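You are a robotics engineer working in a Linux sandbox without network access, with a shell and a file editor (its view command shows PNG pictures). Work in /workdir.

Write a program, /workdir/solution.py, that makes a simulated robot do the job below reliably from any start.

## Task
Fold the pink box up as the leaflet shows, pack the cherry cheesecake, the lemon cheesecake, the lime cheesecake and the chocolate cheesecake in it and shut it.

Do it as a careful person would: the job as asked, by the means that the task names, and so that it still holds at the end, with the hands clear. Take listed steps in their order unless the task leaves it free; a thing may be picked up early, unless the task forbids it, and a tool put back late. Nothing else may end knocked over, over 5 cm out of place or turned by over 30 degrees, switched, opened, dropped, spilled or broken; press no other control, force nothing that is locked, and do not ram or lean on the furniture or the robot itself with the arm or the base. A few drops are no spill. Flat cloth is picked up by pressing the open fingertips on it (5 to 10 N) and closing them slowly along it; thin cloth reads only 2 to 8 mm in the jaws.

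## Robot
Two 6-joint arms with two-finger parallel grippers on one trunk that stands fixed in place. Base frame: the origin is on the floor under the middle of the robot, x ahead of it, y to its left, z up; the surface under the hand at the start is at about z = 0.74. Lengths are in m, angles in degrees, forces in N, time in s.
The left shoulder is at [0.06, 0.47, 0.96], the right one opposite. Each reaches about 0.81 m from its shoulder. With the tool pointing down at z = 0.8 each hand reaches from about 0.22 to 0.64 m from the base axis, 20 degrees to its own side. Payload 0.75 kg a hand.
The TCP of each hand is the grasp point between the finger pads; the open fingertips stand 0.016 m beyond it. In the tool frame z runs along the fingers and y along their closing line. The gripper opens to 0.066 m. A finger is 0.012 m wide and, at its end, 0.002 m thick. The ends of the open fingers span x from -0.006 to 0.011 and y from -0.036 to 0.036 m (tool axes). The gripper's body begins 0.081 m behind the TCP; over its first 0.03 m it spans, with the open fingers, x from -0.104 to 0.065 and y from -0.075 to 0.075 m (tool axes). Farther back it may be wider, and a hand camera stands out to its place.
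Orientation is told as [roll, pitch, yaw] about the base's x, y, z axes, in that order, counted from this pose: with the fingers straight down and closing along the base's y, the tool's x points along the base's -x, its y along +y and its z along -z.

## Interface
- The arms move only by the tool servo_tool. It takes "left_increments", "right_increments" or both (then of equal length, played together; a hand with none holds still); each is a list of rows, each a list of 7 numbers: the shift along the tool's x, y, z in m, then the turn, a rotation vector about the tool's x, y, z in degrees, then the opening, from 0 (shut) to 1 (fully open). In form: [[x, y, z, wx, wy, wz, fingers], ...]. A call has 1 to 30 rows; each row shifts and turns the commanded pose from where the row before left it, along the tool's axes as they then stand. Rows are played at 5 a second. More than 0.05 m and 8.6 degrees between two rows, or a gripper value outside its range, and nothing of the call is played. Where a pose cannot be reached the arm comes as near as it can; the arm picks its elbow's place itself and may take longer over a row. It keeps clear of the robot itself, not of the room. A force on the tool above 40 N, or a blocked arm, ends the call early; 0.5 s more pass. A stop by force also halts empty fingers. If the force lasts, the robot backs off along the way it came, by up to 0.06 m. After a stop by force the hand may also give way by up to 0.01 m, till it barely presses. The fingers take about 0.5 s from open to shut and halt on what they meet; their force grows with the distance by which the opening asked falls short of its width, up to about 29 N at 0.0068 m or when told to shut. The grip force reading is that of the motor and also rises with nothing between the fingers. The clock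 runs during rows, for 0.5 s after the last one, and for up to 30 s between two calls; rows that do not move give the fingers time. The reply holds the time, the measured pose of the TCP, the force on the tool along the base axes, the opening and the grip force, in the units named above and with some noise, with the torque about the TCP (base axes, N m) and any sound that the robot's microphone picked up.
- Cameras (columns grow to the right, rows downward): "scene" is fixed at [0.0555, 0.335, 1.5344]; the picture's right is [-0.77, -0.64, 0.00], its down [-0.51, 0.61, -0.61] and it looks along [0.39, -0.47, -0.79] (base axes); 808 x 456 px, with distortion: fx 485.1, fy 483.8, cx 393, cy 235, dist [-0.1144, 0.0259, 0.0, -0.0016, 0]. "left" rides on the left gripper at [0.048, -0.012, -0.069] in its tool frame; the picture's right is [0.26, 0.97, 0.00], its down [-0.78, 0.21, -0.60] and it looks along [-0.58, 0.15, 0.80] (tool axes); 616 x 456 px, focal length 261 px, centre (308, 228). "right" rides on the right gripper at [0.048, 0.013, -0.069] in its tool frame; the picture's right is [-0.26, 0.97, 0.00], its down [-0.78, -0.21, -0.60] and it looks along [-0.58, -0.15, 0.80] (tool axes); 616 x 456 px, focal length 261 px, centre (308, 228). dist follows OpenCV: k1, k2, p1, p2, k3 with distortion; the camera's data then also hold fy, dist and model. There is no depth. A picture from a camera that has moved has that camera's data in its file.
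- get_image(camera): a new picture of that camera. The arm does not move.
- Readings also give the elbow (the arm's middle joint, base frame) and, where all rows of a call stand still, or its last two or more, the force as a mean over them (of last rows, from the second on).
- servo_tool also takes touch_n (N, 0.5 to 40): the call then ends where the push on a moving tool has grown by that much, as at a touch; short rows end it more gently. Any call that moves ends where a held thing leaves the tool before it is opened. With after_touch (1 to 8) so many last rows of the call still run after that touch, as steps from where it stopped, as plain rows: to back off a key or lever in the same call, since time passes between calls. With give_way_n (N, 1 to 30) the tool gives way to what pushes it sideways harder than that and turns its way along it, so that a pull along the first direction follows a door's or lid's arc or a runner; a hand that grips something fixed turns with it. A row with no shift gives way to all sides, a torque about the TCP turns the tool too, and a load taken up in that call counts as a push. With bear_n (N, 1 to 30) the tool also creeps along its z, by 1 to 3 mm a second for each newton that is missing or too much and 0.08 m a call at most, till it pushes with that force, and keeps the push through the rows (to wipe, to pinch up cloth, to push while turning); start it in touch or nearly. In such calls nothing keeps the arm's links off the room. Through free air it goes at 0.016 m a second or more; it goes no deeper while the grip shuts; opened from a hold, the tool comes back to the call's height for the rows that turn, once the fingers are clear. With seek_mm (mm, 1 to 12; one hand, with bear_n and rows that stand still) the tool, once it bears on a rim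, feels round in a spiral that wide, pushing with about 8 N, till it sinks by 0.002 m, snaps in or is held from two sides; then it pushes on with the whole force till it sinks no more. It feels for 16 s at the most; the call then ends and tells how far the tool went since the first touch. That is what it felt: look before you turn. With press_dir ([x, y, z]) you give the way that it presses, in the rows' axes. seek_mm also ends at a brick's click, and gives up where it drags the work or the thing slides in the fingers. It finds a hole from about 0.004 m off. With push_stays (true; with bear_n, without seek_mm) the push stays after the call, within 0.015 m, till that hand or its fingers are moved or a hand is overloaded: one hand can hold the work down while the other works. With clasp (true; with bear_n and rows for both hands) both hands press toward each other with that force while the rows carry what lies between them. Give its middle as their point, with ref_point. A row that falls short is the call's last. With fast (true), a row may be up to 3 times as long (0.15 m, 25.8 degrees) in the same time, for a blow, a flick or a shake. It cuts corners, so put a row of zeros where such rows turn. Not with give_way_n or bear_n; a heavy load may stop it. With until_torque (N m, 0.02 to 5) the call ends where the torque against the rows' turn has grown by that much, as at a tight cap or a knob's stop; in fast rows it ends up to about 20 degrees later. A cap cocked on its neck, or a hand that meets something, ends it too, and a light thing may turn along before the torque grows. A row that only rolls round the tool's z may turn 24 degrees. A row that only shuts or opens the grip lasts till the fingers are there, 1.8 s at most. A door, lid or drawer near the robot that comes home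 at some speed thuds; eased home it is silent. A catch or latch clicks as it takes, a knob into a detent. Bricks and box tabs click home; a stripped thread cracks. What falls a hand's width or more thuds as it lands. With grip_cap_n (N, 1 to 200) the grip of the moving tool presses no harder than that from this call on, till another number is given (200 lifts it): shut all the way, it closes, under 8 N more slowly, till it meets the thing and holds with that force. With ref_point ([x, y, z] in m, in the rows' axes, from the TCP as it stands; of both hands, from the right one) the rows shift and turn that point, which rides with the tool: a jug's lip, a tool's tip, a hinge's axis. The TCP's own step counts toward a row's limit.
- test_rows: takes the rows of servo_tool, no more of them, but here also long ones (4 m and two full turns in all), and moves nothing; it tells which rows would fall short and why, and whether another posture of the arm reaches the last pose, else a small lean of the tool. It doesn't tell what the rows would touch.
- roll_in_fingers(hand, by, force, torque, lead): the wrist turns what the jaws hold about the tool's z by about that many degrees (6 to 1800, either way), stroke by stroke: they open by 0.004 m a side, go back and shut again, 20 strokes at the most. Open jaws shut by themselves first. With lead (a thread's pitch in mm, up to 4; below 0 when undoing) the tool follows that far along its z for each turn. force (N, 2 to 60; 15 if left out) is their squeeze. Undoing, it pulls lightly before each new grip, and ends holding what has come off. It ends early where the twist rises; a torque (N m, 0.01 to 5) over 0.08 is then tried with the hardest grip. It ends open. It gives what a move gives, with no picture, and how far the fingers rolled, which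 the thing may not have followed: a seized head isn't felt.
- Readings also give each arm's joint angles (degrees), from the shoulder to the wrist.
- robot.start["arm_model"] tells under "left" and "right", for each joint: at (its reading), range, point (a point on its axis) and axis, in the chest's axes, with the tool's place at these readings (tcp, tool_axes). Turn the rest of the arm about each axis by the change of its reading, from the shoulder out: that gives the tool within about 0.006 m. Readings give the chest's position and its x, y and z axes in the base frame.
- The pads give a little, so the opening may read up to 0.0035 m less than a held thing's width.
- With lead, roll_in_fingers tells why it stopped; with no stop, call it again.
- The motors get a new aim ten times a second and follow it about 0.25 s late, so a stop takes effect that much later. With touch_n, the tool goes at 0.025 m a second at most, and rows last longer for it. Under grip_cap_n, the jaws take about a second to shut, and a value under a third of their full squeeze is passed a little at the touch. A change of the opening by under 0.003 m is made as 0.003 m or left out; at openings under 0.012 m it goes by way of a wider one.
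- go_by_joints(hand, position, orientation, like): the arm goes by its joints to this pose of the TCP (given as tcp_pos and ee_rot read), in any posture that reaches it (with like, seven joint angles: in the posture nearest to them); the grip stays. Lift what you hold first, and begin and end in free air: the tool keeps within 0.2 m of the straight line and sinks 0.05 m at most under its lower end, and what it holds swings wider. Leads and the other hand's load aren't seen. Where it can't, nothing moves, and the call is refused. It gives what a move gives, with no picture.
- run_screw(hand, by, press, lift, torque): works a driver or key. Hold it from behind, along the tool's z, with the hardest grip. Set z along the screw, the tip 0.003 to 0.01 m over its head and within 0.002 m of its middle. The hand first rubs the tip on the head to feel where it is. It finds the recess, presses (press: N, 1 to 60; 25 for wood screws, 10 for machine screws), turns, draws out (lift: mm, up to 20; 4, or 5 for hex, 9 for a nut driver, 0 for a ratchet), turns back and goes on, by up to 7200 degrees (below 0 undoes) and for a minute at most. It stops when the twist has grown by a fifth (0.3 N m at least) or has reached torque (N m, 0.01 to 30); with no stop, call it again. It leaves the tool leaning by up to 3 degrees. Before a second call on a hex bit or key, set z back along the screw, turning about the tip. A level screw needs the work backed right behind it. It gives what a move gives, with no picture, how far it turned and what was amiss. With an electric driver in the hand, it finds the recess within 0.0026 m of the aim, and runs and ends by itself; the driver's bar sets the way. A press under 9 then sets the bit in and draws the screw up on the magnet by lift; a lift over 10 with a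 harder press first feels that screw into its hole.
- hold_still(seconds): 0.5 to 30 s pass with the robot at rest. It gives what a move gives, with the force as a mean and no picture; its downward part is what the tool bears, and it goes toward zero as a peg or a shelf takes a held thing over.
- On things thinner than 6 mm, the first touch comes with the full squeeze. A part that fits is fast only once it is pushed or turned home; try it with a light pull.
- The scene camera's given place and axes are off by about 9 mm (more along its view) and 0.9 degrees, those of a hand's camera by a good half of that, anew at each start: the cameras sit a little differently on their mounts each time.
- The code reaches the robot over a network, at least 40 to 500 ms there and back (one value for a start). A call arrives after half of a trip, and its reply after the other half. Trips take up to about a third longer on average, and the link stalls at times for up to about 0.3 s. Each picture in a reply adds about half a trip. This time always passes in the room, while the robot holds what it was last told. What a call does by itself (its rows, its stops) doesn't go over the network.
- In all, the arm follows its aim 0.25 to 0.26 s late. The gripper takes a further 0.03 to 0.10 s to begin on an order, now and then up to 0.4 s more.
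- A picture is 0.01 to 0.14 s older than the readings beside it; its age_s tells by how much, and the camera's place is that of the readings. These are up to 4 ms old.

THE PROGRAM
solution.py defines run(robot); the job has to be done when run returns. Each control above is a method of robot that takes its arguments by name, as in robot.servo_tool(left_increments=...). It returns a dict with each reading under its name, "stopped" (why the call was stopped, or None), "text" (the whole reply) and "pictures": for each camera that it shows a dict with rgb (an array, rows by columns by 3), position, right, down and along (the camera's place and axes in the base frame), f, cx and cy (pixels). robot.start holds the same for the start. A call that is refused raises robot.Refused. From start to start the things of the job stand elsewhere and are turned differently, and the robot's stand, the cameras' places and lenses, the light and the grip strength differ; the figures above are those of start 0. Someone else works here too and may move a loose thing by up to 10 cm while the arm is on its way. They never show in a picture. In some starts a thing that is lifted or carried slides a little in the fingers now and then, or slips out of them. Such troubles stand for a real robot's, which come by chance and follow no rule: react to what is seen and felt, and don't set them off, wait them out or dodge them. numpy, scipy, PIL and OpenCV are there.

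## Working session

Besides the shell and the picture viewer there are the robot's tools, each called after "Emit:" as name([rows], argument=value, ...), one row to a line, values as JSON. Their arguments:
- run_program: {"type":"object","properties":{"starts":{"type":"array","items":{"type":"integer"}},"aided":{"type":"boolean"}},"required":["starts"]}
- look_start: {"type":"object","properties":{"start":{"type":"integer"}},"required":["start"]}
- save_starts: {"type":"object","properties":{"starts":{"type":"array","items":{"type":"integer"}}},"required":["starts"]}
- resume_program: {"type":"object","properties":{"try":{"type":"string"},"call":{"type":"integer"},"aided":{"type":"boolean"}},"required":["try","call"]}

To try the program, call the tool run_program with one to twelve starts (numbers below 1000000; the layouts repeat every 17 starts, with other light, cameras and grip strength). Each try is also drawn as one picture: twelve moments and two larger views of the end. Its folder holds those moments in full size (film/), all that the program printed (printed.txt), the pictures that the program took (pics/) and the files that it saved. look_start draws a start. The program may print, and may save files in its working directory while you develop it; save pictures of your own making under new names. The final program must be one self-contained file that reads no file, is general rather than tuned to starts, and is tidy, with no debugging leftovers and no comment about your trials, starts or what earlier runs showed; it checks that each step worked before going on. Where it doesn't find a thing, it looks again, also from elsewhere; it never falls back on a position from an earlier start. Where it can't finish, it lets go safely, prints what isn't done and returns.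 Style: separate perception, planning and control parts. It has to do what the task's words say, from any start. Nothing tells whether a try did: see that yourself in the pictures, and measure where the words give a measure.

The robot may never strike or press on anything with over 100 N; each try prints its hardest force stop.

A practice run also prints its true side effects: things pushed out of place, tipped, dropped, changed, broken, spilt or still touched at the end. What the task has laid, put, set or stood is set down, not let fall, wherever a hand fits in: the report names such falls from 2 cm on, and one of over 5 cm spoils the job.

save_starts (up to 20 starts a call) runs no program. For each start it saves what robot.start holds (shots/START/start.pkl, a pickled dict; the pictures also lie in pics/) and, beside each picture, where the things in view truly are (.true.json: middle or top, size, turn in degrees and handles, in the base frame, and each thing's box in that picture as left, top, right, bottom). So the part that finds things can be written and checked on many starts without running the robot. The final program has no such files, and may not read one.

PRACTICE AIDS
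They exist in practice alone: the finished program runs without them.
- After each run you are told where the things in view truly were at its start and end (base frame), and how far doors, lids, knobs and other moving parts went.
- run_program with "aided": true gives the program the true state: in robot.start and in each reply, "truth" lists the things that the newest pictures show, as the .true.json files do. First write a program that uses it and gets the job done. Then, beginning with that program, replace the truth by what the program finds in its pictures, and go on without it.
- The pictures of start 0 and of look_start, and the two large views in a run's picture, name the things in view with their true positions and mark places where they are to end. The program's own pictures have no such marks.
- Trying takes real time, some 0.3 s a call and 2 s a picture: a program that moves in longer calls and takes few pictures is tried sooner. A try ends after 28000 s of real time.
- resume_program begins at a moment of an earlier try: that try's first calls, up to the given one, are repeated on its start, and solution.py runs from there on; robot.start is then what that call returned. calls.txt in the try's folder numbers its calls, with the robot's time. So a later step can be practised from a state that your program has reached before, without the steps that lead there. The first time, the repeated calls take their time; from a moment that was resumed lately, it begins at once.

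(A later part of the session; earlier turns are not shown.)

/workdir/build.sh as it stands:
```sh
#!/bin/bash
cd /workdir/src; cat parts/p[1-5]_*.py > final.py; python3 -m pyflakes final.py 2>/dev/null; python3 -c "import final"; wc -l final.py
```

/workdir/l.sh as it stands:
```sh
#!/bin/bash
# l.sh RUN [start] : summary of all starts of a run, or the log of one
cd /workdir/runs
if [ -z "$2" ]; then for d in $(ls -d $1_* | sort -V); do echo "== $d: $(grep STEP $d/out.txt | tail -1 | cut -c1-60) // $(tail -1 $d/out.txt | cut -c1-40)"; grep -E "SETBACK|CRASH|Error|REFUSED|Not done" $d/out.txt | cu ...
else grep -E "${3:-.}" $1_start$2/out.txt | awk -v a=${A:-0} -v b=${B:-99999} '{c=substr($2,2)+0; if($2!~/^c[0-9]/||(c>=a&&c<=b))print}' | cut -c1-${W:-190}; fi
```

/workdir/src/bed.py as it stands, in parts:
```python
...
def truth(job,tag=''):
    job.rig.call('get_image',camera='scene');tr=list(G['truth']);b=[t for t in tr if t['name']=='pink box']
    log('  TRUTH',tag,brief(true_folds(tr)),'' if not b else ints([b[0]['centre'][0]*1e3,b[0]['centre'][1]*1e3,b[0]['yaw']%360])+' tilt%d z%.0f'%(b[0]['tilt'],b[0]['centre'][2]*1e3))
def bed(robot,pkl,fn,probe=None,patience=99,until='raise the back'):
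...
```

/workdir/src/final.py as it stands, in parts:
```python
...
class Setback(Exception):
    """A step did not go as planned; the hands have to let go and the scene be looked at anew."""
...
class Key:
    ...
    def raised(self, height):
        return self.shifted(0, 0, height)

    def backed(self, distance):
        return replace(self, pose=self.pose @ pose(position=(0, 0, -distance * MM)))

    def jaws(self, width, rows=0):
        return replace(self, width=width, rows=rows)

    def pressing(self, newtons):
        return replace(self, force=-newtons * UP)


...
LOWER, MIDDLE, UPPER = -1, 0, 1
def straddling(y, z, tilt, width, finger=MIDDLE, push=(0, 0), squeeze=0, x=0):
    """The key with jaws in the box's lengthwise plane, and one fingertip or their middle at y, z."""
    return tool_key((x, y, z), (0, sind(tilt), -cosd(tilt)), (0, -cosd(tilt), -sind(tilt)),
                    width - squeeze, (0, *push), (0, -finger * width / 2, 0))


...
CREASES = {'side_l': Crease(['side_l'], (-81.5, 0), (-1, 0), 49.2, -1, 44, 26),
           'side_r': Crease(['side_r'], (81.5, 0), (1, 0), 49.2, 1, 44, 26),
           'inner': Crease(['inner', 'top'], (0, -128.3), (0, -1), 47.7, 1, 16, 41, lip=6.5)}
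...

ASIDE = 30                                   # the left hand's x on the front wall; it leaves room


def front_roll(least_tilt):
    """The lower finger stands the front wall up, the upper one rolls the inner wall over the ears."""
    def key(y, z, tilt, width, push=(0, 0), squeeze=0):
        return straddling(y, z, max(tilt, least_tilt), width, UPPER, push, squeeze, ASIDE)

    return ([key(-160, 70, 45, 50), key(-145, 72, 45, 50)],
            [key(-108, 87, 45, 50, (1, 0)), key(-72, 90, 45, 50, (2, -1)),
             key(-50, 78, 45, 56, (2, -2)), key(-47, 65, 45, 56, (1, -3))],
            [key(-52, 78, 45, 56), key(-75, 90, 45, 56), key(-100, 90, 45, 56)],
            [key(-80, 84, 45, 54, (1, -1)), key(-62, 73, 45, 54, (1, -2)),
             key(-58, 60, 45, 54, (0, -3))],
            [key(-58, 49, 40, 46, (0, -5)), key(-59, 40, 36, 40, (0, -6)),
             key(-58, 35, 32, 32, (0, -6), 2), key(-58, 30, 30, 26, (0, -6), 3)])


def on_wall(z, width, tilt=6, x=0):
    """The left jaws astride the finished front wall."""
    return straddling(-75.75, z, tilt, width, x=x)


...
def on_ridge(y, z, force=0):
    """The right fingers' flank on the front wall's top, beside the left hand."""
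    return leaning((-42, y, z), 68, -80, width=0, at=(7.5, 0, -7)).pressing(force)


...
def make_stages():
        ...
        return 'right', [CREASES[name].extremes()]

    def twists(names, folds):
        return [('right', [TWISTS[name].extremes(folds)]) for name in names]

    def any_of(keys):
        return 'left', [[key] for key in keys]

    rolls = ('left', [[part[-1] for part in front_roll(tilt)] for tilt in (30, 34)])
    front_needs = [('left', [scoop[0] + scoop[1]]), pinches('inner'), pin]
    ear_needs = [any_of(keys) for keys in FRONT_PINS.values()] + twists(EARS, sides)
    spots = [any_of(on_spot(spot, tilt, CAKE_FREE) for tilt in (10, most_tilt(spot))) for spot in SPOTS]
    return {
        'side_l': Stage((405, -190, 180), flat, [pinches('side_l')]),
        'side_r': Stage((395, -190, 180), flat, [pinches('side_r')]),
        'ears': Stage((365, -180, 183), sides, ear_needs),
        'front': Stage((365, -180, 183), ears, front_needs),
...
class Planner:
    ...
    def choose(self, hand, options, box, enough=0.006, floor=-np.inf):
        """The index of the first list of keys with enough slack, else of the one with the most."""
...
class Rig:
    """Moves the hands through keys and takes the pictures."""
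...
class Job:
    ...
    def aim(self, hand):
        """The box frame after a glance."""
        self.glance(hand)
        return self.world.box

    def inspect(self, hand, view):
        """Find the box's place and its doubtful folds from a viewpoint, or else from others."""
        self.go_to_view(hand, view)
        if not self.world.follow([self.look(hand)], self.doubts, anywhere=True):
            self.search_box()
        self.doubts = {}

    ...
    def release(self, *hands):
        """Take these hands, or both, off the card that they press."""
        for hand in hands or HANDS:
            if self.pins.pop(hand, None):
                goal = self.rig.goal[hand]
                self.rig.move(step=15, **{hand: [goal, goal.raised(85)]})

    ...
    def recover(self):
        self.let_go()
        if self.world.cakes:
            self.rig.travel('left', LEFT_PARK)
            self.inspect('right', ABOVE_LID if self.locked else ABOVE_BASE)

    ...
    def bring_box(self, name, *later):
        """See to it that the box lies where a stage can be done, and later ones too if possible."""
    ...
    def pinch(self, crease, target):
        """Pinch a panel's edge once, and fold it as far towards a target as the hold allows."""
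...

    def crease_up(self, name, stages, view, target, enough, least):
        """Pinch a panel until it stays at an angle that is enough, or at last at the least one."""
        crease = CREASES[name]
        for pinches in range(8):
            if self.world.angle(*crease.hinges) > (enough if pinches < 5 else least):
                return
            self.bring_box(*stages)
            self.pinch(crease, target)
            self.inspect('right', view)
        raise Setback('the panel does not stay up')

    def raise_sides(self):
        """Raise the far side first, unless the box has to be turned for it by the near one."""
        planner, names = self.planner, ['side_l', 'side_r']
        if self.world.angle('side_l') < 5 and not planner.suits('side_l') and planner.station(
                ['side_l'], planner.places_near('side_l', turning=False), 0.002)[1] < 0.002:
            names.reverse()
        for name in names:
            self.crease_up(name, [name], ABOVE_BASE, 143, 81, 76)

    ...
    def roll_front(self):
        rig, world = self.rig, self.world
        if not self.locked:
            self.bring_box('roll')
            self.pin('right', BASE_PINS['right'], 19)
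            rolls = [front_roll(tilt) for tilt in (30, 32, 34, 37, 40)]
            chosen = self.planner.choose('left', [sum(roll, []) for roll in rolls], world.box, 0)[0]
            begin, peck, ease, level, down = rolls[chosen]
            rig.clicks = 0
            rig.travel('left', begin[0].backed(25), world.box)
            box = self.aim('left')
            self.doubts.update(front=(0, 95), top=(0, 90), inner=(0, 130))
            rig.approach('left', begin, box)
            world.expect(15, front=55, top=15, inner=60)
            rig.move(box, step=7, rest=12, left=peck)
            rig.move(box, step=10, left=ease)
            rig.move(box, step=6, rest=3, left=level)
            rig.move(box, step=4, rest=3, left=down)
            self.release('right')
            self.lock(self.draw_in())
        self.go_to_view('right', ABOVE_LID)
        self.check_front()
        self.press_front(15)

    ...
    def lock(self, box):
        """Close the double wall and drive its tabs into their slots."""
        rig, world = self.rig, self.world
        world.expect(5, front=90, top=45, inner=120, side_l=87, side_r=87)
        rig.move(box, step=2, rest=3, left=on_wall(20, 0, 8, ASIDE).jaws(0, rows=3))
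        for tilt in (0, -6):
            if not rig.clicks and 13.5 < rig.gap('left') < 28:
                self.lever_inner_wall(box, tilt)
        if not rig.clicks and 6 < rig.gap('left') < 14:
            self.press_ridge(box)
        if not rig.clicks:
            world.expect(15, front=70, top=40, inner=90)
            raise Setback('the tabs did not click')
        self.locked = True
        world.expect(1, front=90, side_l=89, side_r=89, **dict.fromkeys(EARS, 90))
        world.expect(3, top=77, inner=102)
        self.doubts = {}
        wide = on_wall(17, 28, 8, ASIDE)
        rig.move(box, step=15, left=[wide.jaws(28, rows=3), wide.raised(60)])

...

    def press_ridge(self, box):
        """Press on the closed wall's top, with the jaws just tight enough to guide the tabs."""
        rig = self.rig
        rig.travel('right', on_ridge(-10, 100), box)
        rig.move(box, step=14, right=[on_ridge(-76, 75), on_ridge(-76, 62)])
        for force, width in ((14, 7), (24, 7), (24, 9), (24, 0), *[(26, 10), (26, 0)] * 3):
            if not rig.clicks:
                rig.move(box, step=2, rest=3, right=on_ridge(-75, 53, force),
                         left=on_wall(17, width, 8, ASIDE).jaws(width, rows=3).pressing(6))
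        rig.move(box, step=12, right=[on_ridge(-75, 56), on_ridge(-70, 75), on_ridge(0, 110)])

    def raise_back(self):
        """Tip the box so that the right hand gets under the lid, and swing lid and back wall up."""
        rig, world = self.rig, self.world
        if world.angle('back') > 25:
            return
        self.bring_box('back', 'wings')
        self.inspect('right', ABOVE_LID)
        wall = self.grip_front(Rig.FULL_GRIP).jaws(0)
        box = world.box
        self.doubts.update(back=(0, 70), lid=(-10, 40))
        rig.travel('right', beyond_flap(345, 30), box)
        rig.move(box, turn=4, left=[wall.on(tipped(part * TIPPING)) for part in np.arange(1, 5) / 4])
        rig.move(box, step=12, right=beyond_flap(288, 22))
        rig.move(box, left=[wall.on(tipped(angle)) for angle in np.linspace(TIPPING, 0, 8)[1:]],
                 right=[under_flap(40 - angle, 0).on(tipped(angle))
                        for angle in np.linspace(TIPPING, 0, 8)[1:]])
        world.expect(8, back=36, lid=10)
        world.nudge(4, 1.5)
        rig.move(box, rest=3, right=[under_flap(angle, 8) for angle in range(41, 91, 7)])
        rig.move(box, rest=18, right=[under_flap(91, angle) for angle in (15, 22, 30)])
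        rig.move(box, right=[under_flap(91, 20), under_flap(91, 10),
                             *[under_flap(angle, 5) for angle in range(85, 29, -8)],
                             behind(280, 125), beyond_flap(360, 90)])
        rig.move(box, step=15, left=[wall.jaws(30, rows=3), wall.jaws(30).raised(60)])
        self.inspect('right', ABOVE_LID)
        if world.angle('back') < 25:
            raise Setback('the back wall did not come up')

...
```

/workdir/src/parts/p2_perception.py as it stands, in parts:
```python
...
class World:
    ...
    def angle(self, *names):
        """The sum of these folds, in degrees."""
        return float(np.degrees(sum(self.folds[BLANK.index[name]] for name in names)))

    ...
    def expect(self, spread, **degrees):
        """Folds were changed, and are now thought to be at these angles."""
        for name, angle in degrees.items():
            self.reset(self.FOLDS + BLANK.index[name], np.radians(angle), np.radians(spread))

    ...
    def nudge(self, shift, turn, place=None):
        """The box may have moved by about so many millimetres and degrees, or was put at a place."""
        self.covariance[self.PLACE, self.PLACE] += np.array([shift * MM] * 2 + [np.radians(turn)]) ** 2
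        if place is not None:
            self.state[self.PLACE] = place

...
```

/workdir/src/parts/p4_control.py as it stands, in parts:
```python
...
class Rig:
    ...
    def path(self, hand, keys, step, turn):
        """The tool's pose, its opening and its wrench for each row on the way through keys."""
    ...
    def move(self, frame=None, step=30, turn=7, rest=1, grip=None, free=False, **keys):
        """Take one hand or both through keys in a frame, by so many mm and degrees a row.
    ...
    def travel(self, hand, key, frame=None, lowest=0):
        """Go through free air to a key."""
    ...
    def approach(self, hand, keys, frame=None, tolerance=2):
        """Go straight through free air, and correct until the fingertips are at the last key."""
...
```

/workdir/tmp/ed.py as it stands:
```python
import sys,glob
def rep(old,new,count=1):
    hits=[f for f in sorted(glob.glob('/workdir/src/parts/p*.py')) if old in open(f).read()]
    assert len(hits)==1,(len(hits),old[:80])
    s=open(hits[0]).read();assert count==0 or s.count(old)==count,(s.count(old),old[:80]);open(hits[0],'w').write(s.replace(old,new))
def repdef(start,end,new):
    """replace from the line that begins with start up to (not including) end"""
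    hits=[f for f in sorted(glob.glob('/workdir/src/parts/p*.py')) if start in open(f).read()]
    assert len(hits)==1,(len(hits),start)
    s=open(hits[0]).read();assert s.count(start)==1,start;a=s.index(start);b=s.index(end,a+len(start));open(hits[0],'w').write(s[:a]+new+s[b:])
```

```bash
cd /workdir; for s in "073 318" "071 217" "071 128"; do echo == $s; W=170 ./l.sh $s "raise_sides.crease_up.inspect|crease_up.pinch.bend_panel|pinch.bend_panel|STEP fold the four" | head -40; done; grep -n "^SET" src/parts/p1_models.py
```

```text
== 073 318
  68 c31   see raise_sides.crease_up.inspect r ok 206/213 s0.000 c4491 0.6s E[423 -183 172] sL8 | T[424 -184 172]
  96 c45   see raise_sides.crease_up.inspect r ok 185/210 s0.000 c4526 0.7s E[408 -182 172] sL33 | T[407 -183 173]
 109 c51     m crease_up.pinch.bend_panel r tip [-67 1 9] err [-2 0 1] F [-7 -5 11] w16.5 sq1
 114 c53     m crease_up.pinch.bend_panel r tip [-78 1 9] err [1 1 1] F [5 5 10] w42.7 sq0
 119 c56   see raise_sides.crease_up.inspect r ok 165/173 s0.000 c4375 0.9s E[398 -182 173] sL65 | T[398 -183 173]
 132 c61     m crease_up.pinch.bend_panel r tip [-52 1 11] err [-1 1 0] F [-6 -1 9] w24.5 sq1
 165 c63     m crease_up.pinch.bend_panel r tip [-63 1 11] err [2 1 -0] F [5 5 10] w49.5 sq0
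 171 c66   see raise_sides.crease_up.inspect r ok 149/168 s0.000 c4178 0.5s E[386 -183 174] sL79 | T[384 -183 174]
 184 c71     m crease_up.pinch.bend_panel r tip [-50 1 12] err [-2 0 1] F [-7 -2 12] w28.1 sq4
 217 c73     m crease_up.pinch.bend_panel r tip [-59 1 10] err [1 1 0] F [5 5 10] w48.8 sq0
 223 c76   see raise_sides.crease_up.inspect r ok 155/168 s0.000 c4147 0.6s E[377 -182 174] sL84 | T[375 -183 174]
 248 c90   see raise_sides.crease_up.inspect r ok 165/182 s0.000 c4255 0.6s E[377 -182 174] sR10 sL84 | T[377 -183 174]
 272 c101   see raise_sides.crease_up.inspect r ok 149/187 s0.000 c4298 0.6s E[386 -183 174] sR32 sL83 | T[387 -184 174]
 288 c109     m crease_up.pinch.bend_panel r tip [70 -1 8] err [5 1 -1] F [10 6 16] w15.3 sq0
 293 c111     m crease_up.pinch.bend_panel r tip [80 -2 9] err [1 -0 -0] F [-3 -4 5] w43.0 sq0
 299 c114   see raise_sides.crease_up.inspect r ok 169/191 s0.000 c4079 0.5s E[395 -183 173] sR63 sL83 bR4 | T[396 -185 173] OFF bR0
 314 c122     m crease_up.pinch.bend_panel r tip [59 2 11] err [6 1 -0] F [10 6 17] w23.8 sq4
 348 c124     m crease_up.pinch.bend_panel r tip [66 0 12] err [-0 -1 0] F [-4 -4 5] w48.8 sq0
 353 c127   see raise_sides.crease_up.inspect r ok 171/191 s0.000 c3914 0.6s E[403 -184 173] sR82 sL83 | T[404 -185 173]
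 353 c127 STEP fold the four ears 16:57:38 cpu 27
== 071 217
  40 c21   see raise_sides.crease_up.inspect r ok 190/212 s0.000 c4380 0.5s E[402 -135 169] sL8 | T[398 -136 169]
  62 c32   see raise_sides.crease_up.inspect r ok 186/213 s0.000 c4496 0.6s E[391 -134 168] sL34 | T[387 -135 169]
  73 c37     m crease_up.pinch.bend_panel r tip [-69 2 8] err [-2 1 -0] F [-5 -5 14] w15.4 sq0
  77 c39     m crease_up.pinch.bend_panel r tip [-79 2 9] err [1 1 0] F [4 5 9] w42.6 sq0
  82 c42   see raise_sides.crease_up.inspect r ok 184/194 s0.000 c4313 0.7s E[381 -133 169] sL61 | T[377 -135 169]
  96 c50     m crease_up.pinch.bend_panel r tip [-55 2 10] err [-3 1 0] F [-7 -3 13] w22.8 sq2
 130 c52     m crease_up.pinch.bend_panel r tip [-65 2 11] err [0 2 0] F [2 4 8] w47.5 sq0
 135 c55   see raise_sides.crease_up.inspect r ok 167/189 s0.000 c4101 0.4s E[371 -133 170] sL78 | T[365 -134 170]
 150 c63     m crease_up.pinch.bend_panel r tip [-52 1 12] err [-0 2 -1] F [-5 -5 12] w26.3 sq0
 183 c65     m crease_up.pinch.bend_panel r tip [-64 0 9] err [1 2 -0] F [4 6 8] w52.6 sq0
 188 c68   see raise_sides.crease_up.inspect r ok 172/195 s0.000 c4124 0.6s E[362 -133 170] sL79 | T[356 -135 171]
 225 c89   see raise_sides.crease_up.inspect r ok 176/204 s0.000 c4239 0.4s E[397 -188 180] sR9 sL79 | T[393 -190 180]
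 246 c100   see raise_sides.crease_up.inspect r ok 167/202 s0.000 c4235 0.5s E[403 -188 179] sR34 sL79 | T[399 -190 180]
 257 c105     m crease_up.pinch.bend_panel r tip [72 2 8] err [4 1 -1] F [10 4 15] w15.5 sq0
 262 c107     m crease_up.pinch.bend_panel r tip [81 1 9] err [0 -0 -0] F [-4 -5 3] w42.0 sq0
 267 c110   see raise_sides.crease_up.inspect r ok 162/183 s0.000 c4034 0.4s E[417 -188 179] sR59 sL79 | T[414 -191 179]
 278 c115     m crease_up.pinch.bend_panel r tip [62 2 10] err [6 1 0] F [11 5 19] w22.0 sq5
 311 c117     m crease_up.pinch.bend_panel r tip [70 1 11] err [1 -0 0] F [-4 -4 4] w46.5 sq0
 316 c120   see raise_sides.crease_up.inspect r ok 173/194 s0.000 c3826 0.4s E[425 -188 178] sR83 sL79 | T[422 -190 179]
 316 c120 STEP fold the four ears 15:28:47 cpu 26
== 071 128
  44 c24   see raise_sides.crease_up.inspect r ok 184/221 s0.000 c4441 0.5s E[382 -110 165] sL8 | T[378 -115 165]
  66 c35   see raise_sides.crease_up.inspect r ok 166/216 s0.000 c4462 4.4s E[373 -109 165] sL34 | T[369 -114 166]
  84 c43     m crease_up.pinch.bend_panel r tip [-69 4 7] err [-3 3 -1] F [-5 -2 12] w16.0 sq0
  89 c45     m crease_up.pinch.bend_panel r tip [-77 2 8] err [2 1 -1] F [4 6 9] w42.3 sq0
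  94 c48   see raise_sides.crease_up.inspect r ok 144/169 s0.000 c4188 0.7s E[351 -103 166] sL54 | T[343 -109 166]
 132 c63     m crease_up.pinch.bend_panel r tip [-62 2 9] err [-4 2 0] F [-7 -3 13] w18.7 sq4
 166 c65     m crease_up.pinch.bend_panel r tip [-71 1 11] err [-0 1 -0] F [4 6 11] w44.2 sq0
 171 c68   see raise_sides.crease_up.inspect r ok 172/201 s0.000 c4010 0.5s E[391 -175 163] sL81 | T[385 -181 164]
 186 c76     m crease_up.pinch.bend_panel r tip [-51 5 12] err [-3 2 0] F [-7 -3 13] w28.3 sq4
 219 c78     m crease_up.pinch.bend_panel r tip [-59 4 10] err [1 1 0] F [3 6 12] w49.3 sq0
 224 c81   see raise_sides.crease_up.inspect r ok 176/200 s0.000 c4003 0.4s E[385 -174 164] sL85 | T[378 -180 164]
 246 c94   see raise_sides.crease_up.inspect r ok 178/204 s0.000 c4210 0.4s E[385 -173 164] sR9 sL85 | T[379 -179 164]
 271 c108   see raise_sides.crease_up.inspect r ok 178/201 s0.000 c4219 0.3s E[392 -173 164] sR33 sL84 | T[386 -180 164]
 284 c115     m crease_up.pinch.bend_panel r tip [71 2 8] err [4 -0 -0] F [8 5 14] w15.2 sq0
 289 c117     m crease_up.pinch.bend_panel r tip [81 2 9] err [1 -1 0] F [-2 -4 4] w42.5 sq0
 294 c120   see raise_sides.crease_up.inspect r ok 174/188 s0.000 c4099 0.5s E[403 -176 163] sR61 sL84 | T[398 -183 163]
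 308 c128     m crease_up.pinch.bend_panel r tip [61 2 10] err [3 -0 0] F [9 8 14] w22.5 sq2
 342 c130     m crease_up.pinch.bend_panel r tip [72 3 11] err [1 0 0] F [-3 -5 2] w47.5 sq0
 347 c133   see raise_sides.crease_up.inspect r ok 187/199 s0.000 c3767 0.4s E[408 -178 164] sR81 sL84 | T[403 -186 163]
 361 c141     m crease_up.pinch.bend_panel r tip [54 2 12] err [4 -0 1] F [8 7 17] w28.0 sq4
 394 c143     m crease_up.pinch.bend_panel r tip [64 1 9] err [2 -1 0] F [-2 -4 5] w48.8 sq0
 400 c146   see raise_sides.crease_up.inspect r ok 188/198 s0.000 c3833 0.4s E[411 -178 163] sR83 sL84 | T[407 -186 163]
 400 c146 STEP fold the four ears 15:30:22 cpu 31
345:SET = 0.6                                    # the share of a fold, past 12 degrees, that stays
```

```bash
cd /workdir; A=228 W=200 ./l.sh 073 318 | head -120
```

```text
 629 c228     m raise_front.pin r tip [16 8 4] err [1 2 -0] F [3 3 24] w50.2 sq0
 632 c229     m raise_front.travel.go l tip [1 -172 64] err [1 -1 -0] F [3 -4 1] w55.9 sq0
 632 c230   see raise_front.aim.glance l ok 63/71 s0.000 c4188 0.2s E[365 -201 183] sR82 sL83 bR87 bL89 fR88 fL84 I22 | T[365 -200 183] OFF I4 T17
 635 c231     m raise_front.approach l tip [0 -166 21] err [0 -0 0] F [3 -4 2] w55.9 sq0
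 640 c232     m raise_front l tip [-1 -64 51] err [-1 -3 -4] F [4 -12 -1] w56.4 sq2
 644 c233     m raise_front l tip [0 -188 87] err [0 -2 -3] F [-4 6 -2] w55.9 sq0
 648 c234     m go_to_view.travel.go l tip [0 -137 178] err [0 -2 -2] F [3 -7 -1] w66.0 sq0
 648 c235   see raise_front.inspect l ok 183/204 s0.000 c2163 1.4s E[365 -203 183] sR82 sL83 bR87 bL89 fR88 fL87 F40 I22 | T[365 -200 183] OFF I4 T20
 648 c235 STEP roll the inner wall over the ears 17:06:15 cpu 61
 654 c236     m roll_front.travel.go l tip [31 -198 67] err [1 -2 -3] F [-3 4 -3] w50.0 sq0
 654 c237   see roll_front.aim.glance l ok 84/95 s0.000 c1559 0.2s E[365 -203 183] sR82 sL83 bR87 bL89 fR88 fL87 F40 I23 | T[365 -200 183] OFF I4 T20
 657 c238     m roll_front.approach l tip [28 -162 54] err [-2 0 -0] F [2 -4 2] w50.0 sq0
 664 c239     m roll_front l tip [31 -64 48] err [1 3 3] F [2 -4 6] w56.4 sq2
 664 c240       probe sR82 sL82 bR89 bL89 fR97 F90 T53 I16
 667 c241     m roll_front l tip [29 -121 68] err [-1 -1 -2] F [-3 5 -3] w55.9 sq0
 667 c242       probe sR82 sL82 bR89 bL89 fR88 F62 T31 I7
 671 c243     m roll_front l tip [32 -74 46] err [2 3 5] F [2 -4 8] w53.6 sq2
 671 c244       probe sR82 sL82 bR89 bL89 fR94 F88 T55 I16
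 674 c245   ! roll_front.play stopped in row 8 (left hand): the held thing left the tool; the commanded pose is now the measured one
 677 c248     m roll_front l tip [30 -72 26] err [0 -3 3] F [4 -15 15] w22.3 sq8
 677 c249       probe sR90 sL90 bR89 bL89 fR90 F90 T98 I53
 680 c250     m roll_front.release r tip [14 7 87] err [-1 2 -3] F [2 1 -3] w50.0 sq0
 680 c251       probe sR90 sL90 bR89 bL89 fR90 F90 T98 I53
 680 c251   station ['lock'] [361 -119 183] 11 0.1s
 684 c252     m roll_front.draw_in l tip [30 -154 29] err [-0 3 7] F [-2 6 0] w16.7 sq15
 684 c253       probe sR90 sL90 bR89 bL89 fR90 F89 T98 I61
 687 c254     m roll_front.lock l tip [29 -71 30] err [-1 5 10] F [4 -6 9] w16.0 sq33
 687 c255       probe sR90 sL90 bR89 bL89 fR90 F89 T97 I62
 689 c256     m roll_front.lock.lever_inner_wall l tip [30 -64 15] err [0 2 3] F [4 -9 5] w29.1 sq2
 689 c257       probe sR90 sL90 bR89 bL89 fR90 F89 T96 I56
 694 c258     m roll_front.lock.lever_inner_wall l tip [29 -75 17] err [-1 1 2] F [-3 7 -2] w11.6 sq33
 694 c259       probe sR89 sL89 bR89 bL89 fR90 F90 T70 I105
 703 c261     m press_ridge.travel.go r tip [-42 -18 101] err [-2 2 -4] F [-1 -0 1] w0.0 sq26
 706 c262     m roll_front.lock.press_ridge r tip [-41 -84 64] err [-1 1 -2] F [4 3 2] w0.0 sq26
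 706 c263       probe sR89 sL89 bR89 bL147 fR90 F90 T72 I108
 708 c264   ! lock.press_ridge.play heard: click, click
 708 c264     m roll_front.lock.press_ridge l tip [29 -77 16] err [-1 -1 -1] F [1 -7 7] w8.8 sq10
 708 c264     m roll_front.lock.press_ridge r tip [-41 -85 59] err [-1 -1 1] F [4 2 19] w0.0 sq26
 708 c265       probe sR89 sL89 bR89 bL149 fR90 F90 T80 I100
 712 c266     m roll_front.lock.press_ridge r tip [-41 -9 110] err [-0 1 -4] F [-4 -3 -2] w0.0 sq26
 712 c267       probe sR89 sL89 bR89 bL90 fR90 F90 T80 I100
 715 c268     m roll_front.lock l tip [32 -74 77] err [2 1 0] F [-0 -0 -3] w27.9 sq0
 715 c269       probe sR89 sL89 bR89 bL90 fR90 F90 T80 I99
 724 c271     m go_to_view.travel.go r tip [-0 302 260] err [-0 2 0] F [0 -0 -3] w66.0 sq0
 728 c272     m go_to_view.travel.go l tip [-1 -135 180] err [-1 0 -0] F [-4 6 -0] w66.0 sq0
 728 c273   see roll_front.check_front.inspect l ok 260/265 s0.000 c1871 0.6s E[364 -124 183] sR90 sL90 bR90 bL90 fR90 fL90 F90 T77 I102 | T[365 -119 183]
 732 c274     m press_front.travel.go l tip [2 -73 89] err [2 0 -1] F [4 -7 0] w66.0 sq0
 732 c275   see press_front.aim.glance l ok 187/194 s0.004 c4434 0.3s E[364 -124 183] sR90 sL90 bR90 bL90 fR90 fL90 F89 T77 I102 | T[365 -119 183]
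 734 c276     m roll_front.press_front.approach l tip [3 -73 57] err [3 -0 -4] F [-0 1 2] w66.0 sq0
 735 c277     m roll_front.press_front.approach l tip [0 -73 60] err [0 0 -1] F [-5 10 -1] w66.0 sq0
 736 c278     m roll_front.press_front.approach l tip [-1 -72 65] err [-1 1 4] F [2 -3 -2] w66.0 sq0
 738 c279     m roll_front.press_front.approach l tip [0 -75 57] err [0 -2 -4] F [4 -7 1] w66.0 sq0
 741 c280     m roll_front.press_front l tip [-0 -73 52] err [-0 -0 0] F [-0 -1 30] w65.6 sq0
 741 c281       probe sR89 sL89 bR89 bL90 fR90 F90 T82 I97
 760 c283     m roll_front.press_front l tip [1 -73 101] err [1 0 1] F [-0 0 -4] w66.0 sq0
 760 c284       probe sR89 sL89 bR89 bL90 fR90 F90 T82 I97
 760 c284 STEP raise the back wall 17:09:58 cpu 66
 760 c284 EXIT
 760 c284 END 17:09:58 cpu 66
```

```bash
cd /workdir/tmp; cat > e81.py <<'E'
from ed import *
repdef("def front_roll(least_tilt):","def on_wall(",'''Stroke = namedtuple('Stroke', 'keys step rest')


def front_roll(least_tilt, creased=False):
    """The lower finger stands the front wall up, the upper one rolls the inner wall over the ears.

    The first stroke is the approach. A wall that is creased already is met from lower down.
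    """
    def key(y, z, tilt, width, push=(0, 0), squeeze=0):
        return straddling(y, z, max(tilt, least_tilt), width, UPPER, push, squeeze, ASIDE)

    last = [key(-58, 35, 32, 32, (0, -6), 2), key(-58, 30, 30, 26, (0, -6), 3)]
    if creased:
        return [Stroke([key(-135, 76, 45, 60), key(-115, 72, 45, 60)], 14, 1),
                Stroke([key(-63, 68, 45, 60, (1, 0)), key(-44, 66, 45, 60, (2, -1))], 7, 3),
                Stroke([key(-50, 52, 42, 48, (1, -3)), key(-55, 41, 36, 38, (0, -5)), *last], 4, 3)]
    return [Stroke([key(-160, 70, 45, 50), key(-145, 72, 45, 50)], 14, 1),
            Stroke([key(-108, 87, 45, 50, (1, 0)), key(-72, 90, 45, 50, (2, -1)),
                    key(-50, 78, 45, 56, (2, -2)), key(-47, 65, 45, 56, (1, -3))], 7, 12),
            Stroke([key(-52, 78, 45, 56), key(-75, 90, 45, 56), key(-100, 90, 45, 56)], 10, 1),
            Stroke([key(-80, 84, 45, 54, (1, -1)), key(-62, 73, 45, 54, (1, -2)),
                    key(-58, 60, 45, 54, (0, -3))], 6, 3),
            Stroke([key(-58, 49, 40, 46, (0, -5)), key(-59, 40, 36, 40, (0, -6)), *last], 4, 3)]


''')
rep("it leaves room\n\n\nStroke","it leaves room\nStroke")
rep("[[part[-1] for part in front_roll(tilt)] for tilt in (30, 34)]","[[stroke.keys[-1] for stroke in front_roll(tilt)] for tilt in (30, 34)]")
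repdef("            rolls = [front_roll(tilt) for tilt in","            self.release('right')\n            self.lock",'''            creased = world.angle('top', 'inner') > 60
            rolls = [front_roll(tilt, creased) for tilt in (30, 32, 34, 37, 40)]
            keys = [[key for stroke in roll for key in stroke.keys] for roll in rolls]
            begin, *strokes = rolls[self.planner.choose('left', keys, world.box, 0)[0]]
            rig.clicks = 0
            rig.travel('left', begin.keys[0].backed(25), world.box)
            box = self.aim('left')
            self.doubts.update(front=(0, 95), top=(0, 90), inner=(0, 130))
            rig.approach('left', begin.keys, box)
            world.expect(15, front=55, top=15, inner=60)
            for stroke in strokes:
                rig.move(box, step=stroke.step, rest=stroke.rest, left=stroke.keys)
''')
repdef("    def press_ridge(self, box):","    def raise_back(self):",'''    def press_ridge(self, box):
        """Press on the closed wall's top, with the jaws just tight enough to guide the tabs."""
        rig, firm, light = self.rig, Rig.FULL_GRIP, 3
        by_width = [(14, 7, firm), (24, 7, firm), (24, 9, firm), (24, 0, firm), (26, 10, firm)]
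        by_grip = [(2, 0, light), (26, 0, light), (28, 0, light), (30, 0, light)]
        rig.travel('right', on_ridge(-10, 100), box)
        rig.move(box, step=14, right=[on_ridge(-76, 75), on_ridge(-76, 62)])
        for force, width, grip in by_width + by_grip + by_width[-2:] * 2 + by_grip:
            if not rig.clicks:
                rig.move(box, step=2, rest=3, grip=grip, right=on_ridge(-75, 53, force),
                         left=on_wall(17, width, 8, ASIDE).jaws(width, rows=3).pressing(6))
        rig.move(box, step=12, grip=firm,
                 right=[on_ridge(-75, 56), on_ridge(-70, 75), on_ridge(0, 110)])

''')
rep("rig.move(box, step=15, left=[wide.jaws(28, rows=3), wide.raised(60)])","rig.move(box, step=15, grip=Rig.FULL_GRIP, left=[wide.jaws(28, rows=3), wide.raised(60)])")
repdef("    def crease_up(self, name","    def raise_sides(self):",'''    def crease_up(self, name, stages, view, target, enough, least):
        """Pinch a panel, and then ever farther, until its angle is enough or at last the least one."""
        crease = CREASES[name]
        for pinches in range(9):
            if self.world.angle(*crease.hinges) > (enough if pinches < 7 else least):
                return
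            self.bring_box(*stages)
            self.pinch(crease, target + 4 * np.clip(pinches - 3, 0, 4))
            self.inspect('right', view)
        raise Setback('the panel does not stay up')

''')
rep("ABOVE_BASE, 143, 81, 76)","ABOVE_BASE, 144, 82, 77)")
E
python3 e81.py; ../build.sh; python3 lint.py | tail; cd ..; cat runs/072_start310/calls.txt | sed -n 236,262p | cut -c1-150; ls runs/073_start310/*.pkl | grep job
```

```text
2722 final.py
unused local now sweep
unused local need_slack station
unused local paths move
unused local step steps
unused local back go_to_view
unused local key drag
unused local pull drag
unused local creased roll_front
once []
attrs ['Refused', 'choice', 'default_rng', 'equations', 'needs', 'parent', 'simplices', 'uniform', 'wish']
236 629.9 s servo_tool
237 631.9 s servo_tool
238 634.8 s servo_tool
239 636.8 s servo_tool
240 638.9 s servo_tool
241 641.1 s servo_tool
242 643.2 s servo_tool
243 645.4 s servo_tool
244 647.5 s servo_tool
245 649.6 s servo_tool
246 653.4 s servo_tool
247 656.1 s servo_tool
248 659.1 s servo_tool
249 662.6 s servo_tool
250 666.8 s servo_tool
251 667.1 s get_image
252 675.7 s servo_tool
253 676.0 s get_image
254 678.4 s servo_tool
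255 680.8 s servo_tool
256 684.5 s servo_tool
257 684.8 s get_image
258 687.0 s servo_tool
259 693.9 s servo_tool
260 696.5 s servo_tool
261 700.3 s servo_tool
262 703.1 s servo_tool
runs/073_start310/job_c0000_t0.0_step.pkl
runs/073_start310/job_c0010_t22.4_step.pkl
runs/073_start310/job_c0116_t302.6_step.pkl
runs/073_start310/job_c0167_t462.7_step.pkl
runs/073_start310/job_c0215_t576.6_step.pkl
runs/073_start310/job_c0269_t696.1_step.pkl
```

```bash
cd /workdir; cat > solution.py <<'E'
import sys;sys.path.insert(0,'/workdir/src')
from bed import *
def fn(job):
    rig,w=job.rig,job.world
    w.nudge(8,3,(.363,-.117,np.radians(184)))
    w.expect(15, front=70, top=40, inner=90);job.doubts.update(front=(0, 95), top=(0, 90), inner=(0, 130))
    truth(job)
    job.recover()
    job.run()
def run(robot):bed(robot,'073_start310/job_c0215_t576.6_step.pkl',fn,probe='roll_front$|lock|draw_in|press_ridge',patience=1)
E
```

```text
(no output)
```

Emit:
resume_program(try="072_start310", call=250, aided=true)

```text
start 310: the program ran to its end; ended at 899 s after 137 calls; force stops 0; side effects: cake box front is still touched; cake box inner is still touched; picture: runs/080_start310/film.png
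truly, at the start (base frame, m): pink box middle [0.416, -0.178, 0.741], turned -168.0 degrees; cherry cheesecake middle [0.618, 0.057, 0.762], turned 82.0 degrees; pink box inside top [0.417, -0.18, 0.743], turned -168.0 degrees; lemon cheesecake middle [0.539, 0.068, 0.762], turned 132.0 degrees; lime cheesecake middle [0.459, 0.08, 0.762], turned -178.0 degrees; chocolate cheesecake middle [0.38, 0.091, 0.762], turned -128.0 degrees; pink box back wall middle [0.438, -0.28, 0.741], turned to -0.0 degrees (shut 90.0, open 0.0); pink box right side middle [0.312, -0.2, 0.741], turned to -0.0 degrees (shut 90.0, open 0.0); pink box right back ear middle [0.334, -0.301, 0.741], turned to 0.0 degrees (shut 90.0, open 0.0); pink box left side middle [0.52, -0.156, 0.741], turned to -0.0 degrees (shut 90.0, open 0.0); pink box left back ear middle [0.541, -0.257, 0.741], turned to 0.0 degrees (shut 90.0, open 0.0); pink box front wall middle [0.395, -0.077, 0.741], turned to -0.0 degrees (shut 90.0, open 0.0); pink box lid middle [0.458, -0.376, 0.741], turned to 0.0 degrees (shut 90.0, open 0.0); pink box right front ear middle [0.291, -0.097, 0.741], turned to -0.0 degrees (shut 90.0, open 0.0); pink box right lid wing middle [0.365, -0.399, 0.741], turned to 0.0 degrees (shut 90.0, open 0.0); pink box wall top middle [0.389, -0.049, 0.741], turned to -0.0 degrees (shut 90.0, open 0.0)
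truly, at the end (base frame, m): pink box middle [0.351, -0.068, 0.752], turned -176.0 degrees; cherry cheesecake middle [0.618, 0.057, 0.762], turned 82.0 degrees; lemon cheesecake middle [0.539, 0.068, 0.762], turned 132.0 degrees; lime cheesecake middle [0.459, 0.08, 0.762], turned -178.0 degrees; chocolate cheesecake middle [0.38, 0.091, 0.762], turned -128.0 degrees; pink box inner wall middle [0.346, 0.007, 0.768], turned to 99.2 degrees (shut 90.0, open 0.0); pink box front wall middle [0.345, 0.013, 0.766], turned to 89.6 degrees (shut 90.0, open 0.0); pink box wall top middle [0.345, 0.013, 0.791], turned to 81.3 degrees (shut 90.0, open 0.0); pink box left front ear middle [0.398, 0.014, 0.767], turned to 89.6 degrees (shut 90.0, open 0.0); pink box right side middle [0.269, -0.071, 0.777], turned to 88.8 degrees (shut 90.0, open 0.0); pink box left side middle [0.433, -0.059, 0.777], turned to 88.8 degrees (shut 90.0, open 0.0); pink box left back ear middle [0.411, -0.136, 0.788], turned to 88.5 degrees (shut 90.0, open 0.0); pink box right back ear middle [0.302, -0.144, 0.787], turned to 89.4 degrees (shut 90.0, open 0.0); pink box back wall middle [0.359, -0.171, 0.766], turned to -2.0 degrees (shut 90.0, open 0.0); cake board middle [0.499, 0.074, 0.745], turned 82.0 degrees; pink box lid middle [0.366, -0.269, 0.774], turned to -1.1 degrees (shut 90.0, open 0.0)
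truly, parts that move: pink box back wall turns from 90 (shut) to 0 (open) degrees: -0 at the start, -3 to 0.1 on the way, -2 at the end; pink box right side turns from 90 (shut) to 0 (open) degrees: -0 at the start, -0 to 89.5 on the way, 88.8 at the end; pink box right back ear turns from 90 (shut) to 0 (open) degrees: 0 at the start, 0 to 90 on the way, 89.4 at the end; pink box left side turns from 90 (shut) to 0 (open) degrees: -0 at the start, -0 to 89.3 on the way, 88.8 at the end; pink box left back ear turns from 90 (shut) to 0 (open) degrees: 0 at the start, 0 to 89 on the way, 88.5 at the end; pink box front wall turns from 90 (shut) to 0 (open) degrees: -0 at the start, -0 to 90.5 on the way, 89.6 at the end; pink box lid turns from 90 (shut) to 0 (open) degrees: 0 at the start, -2.4 to 0.2 on the way, -1.1 at the end; pink box right front ear turns from 90 (shut) to 0 (open) degrees: -0 at the start, -0 to 90 on the way, 89.6 at the end
```

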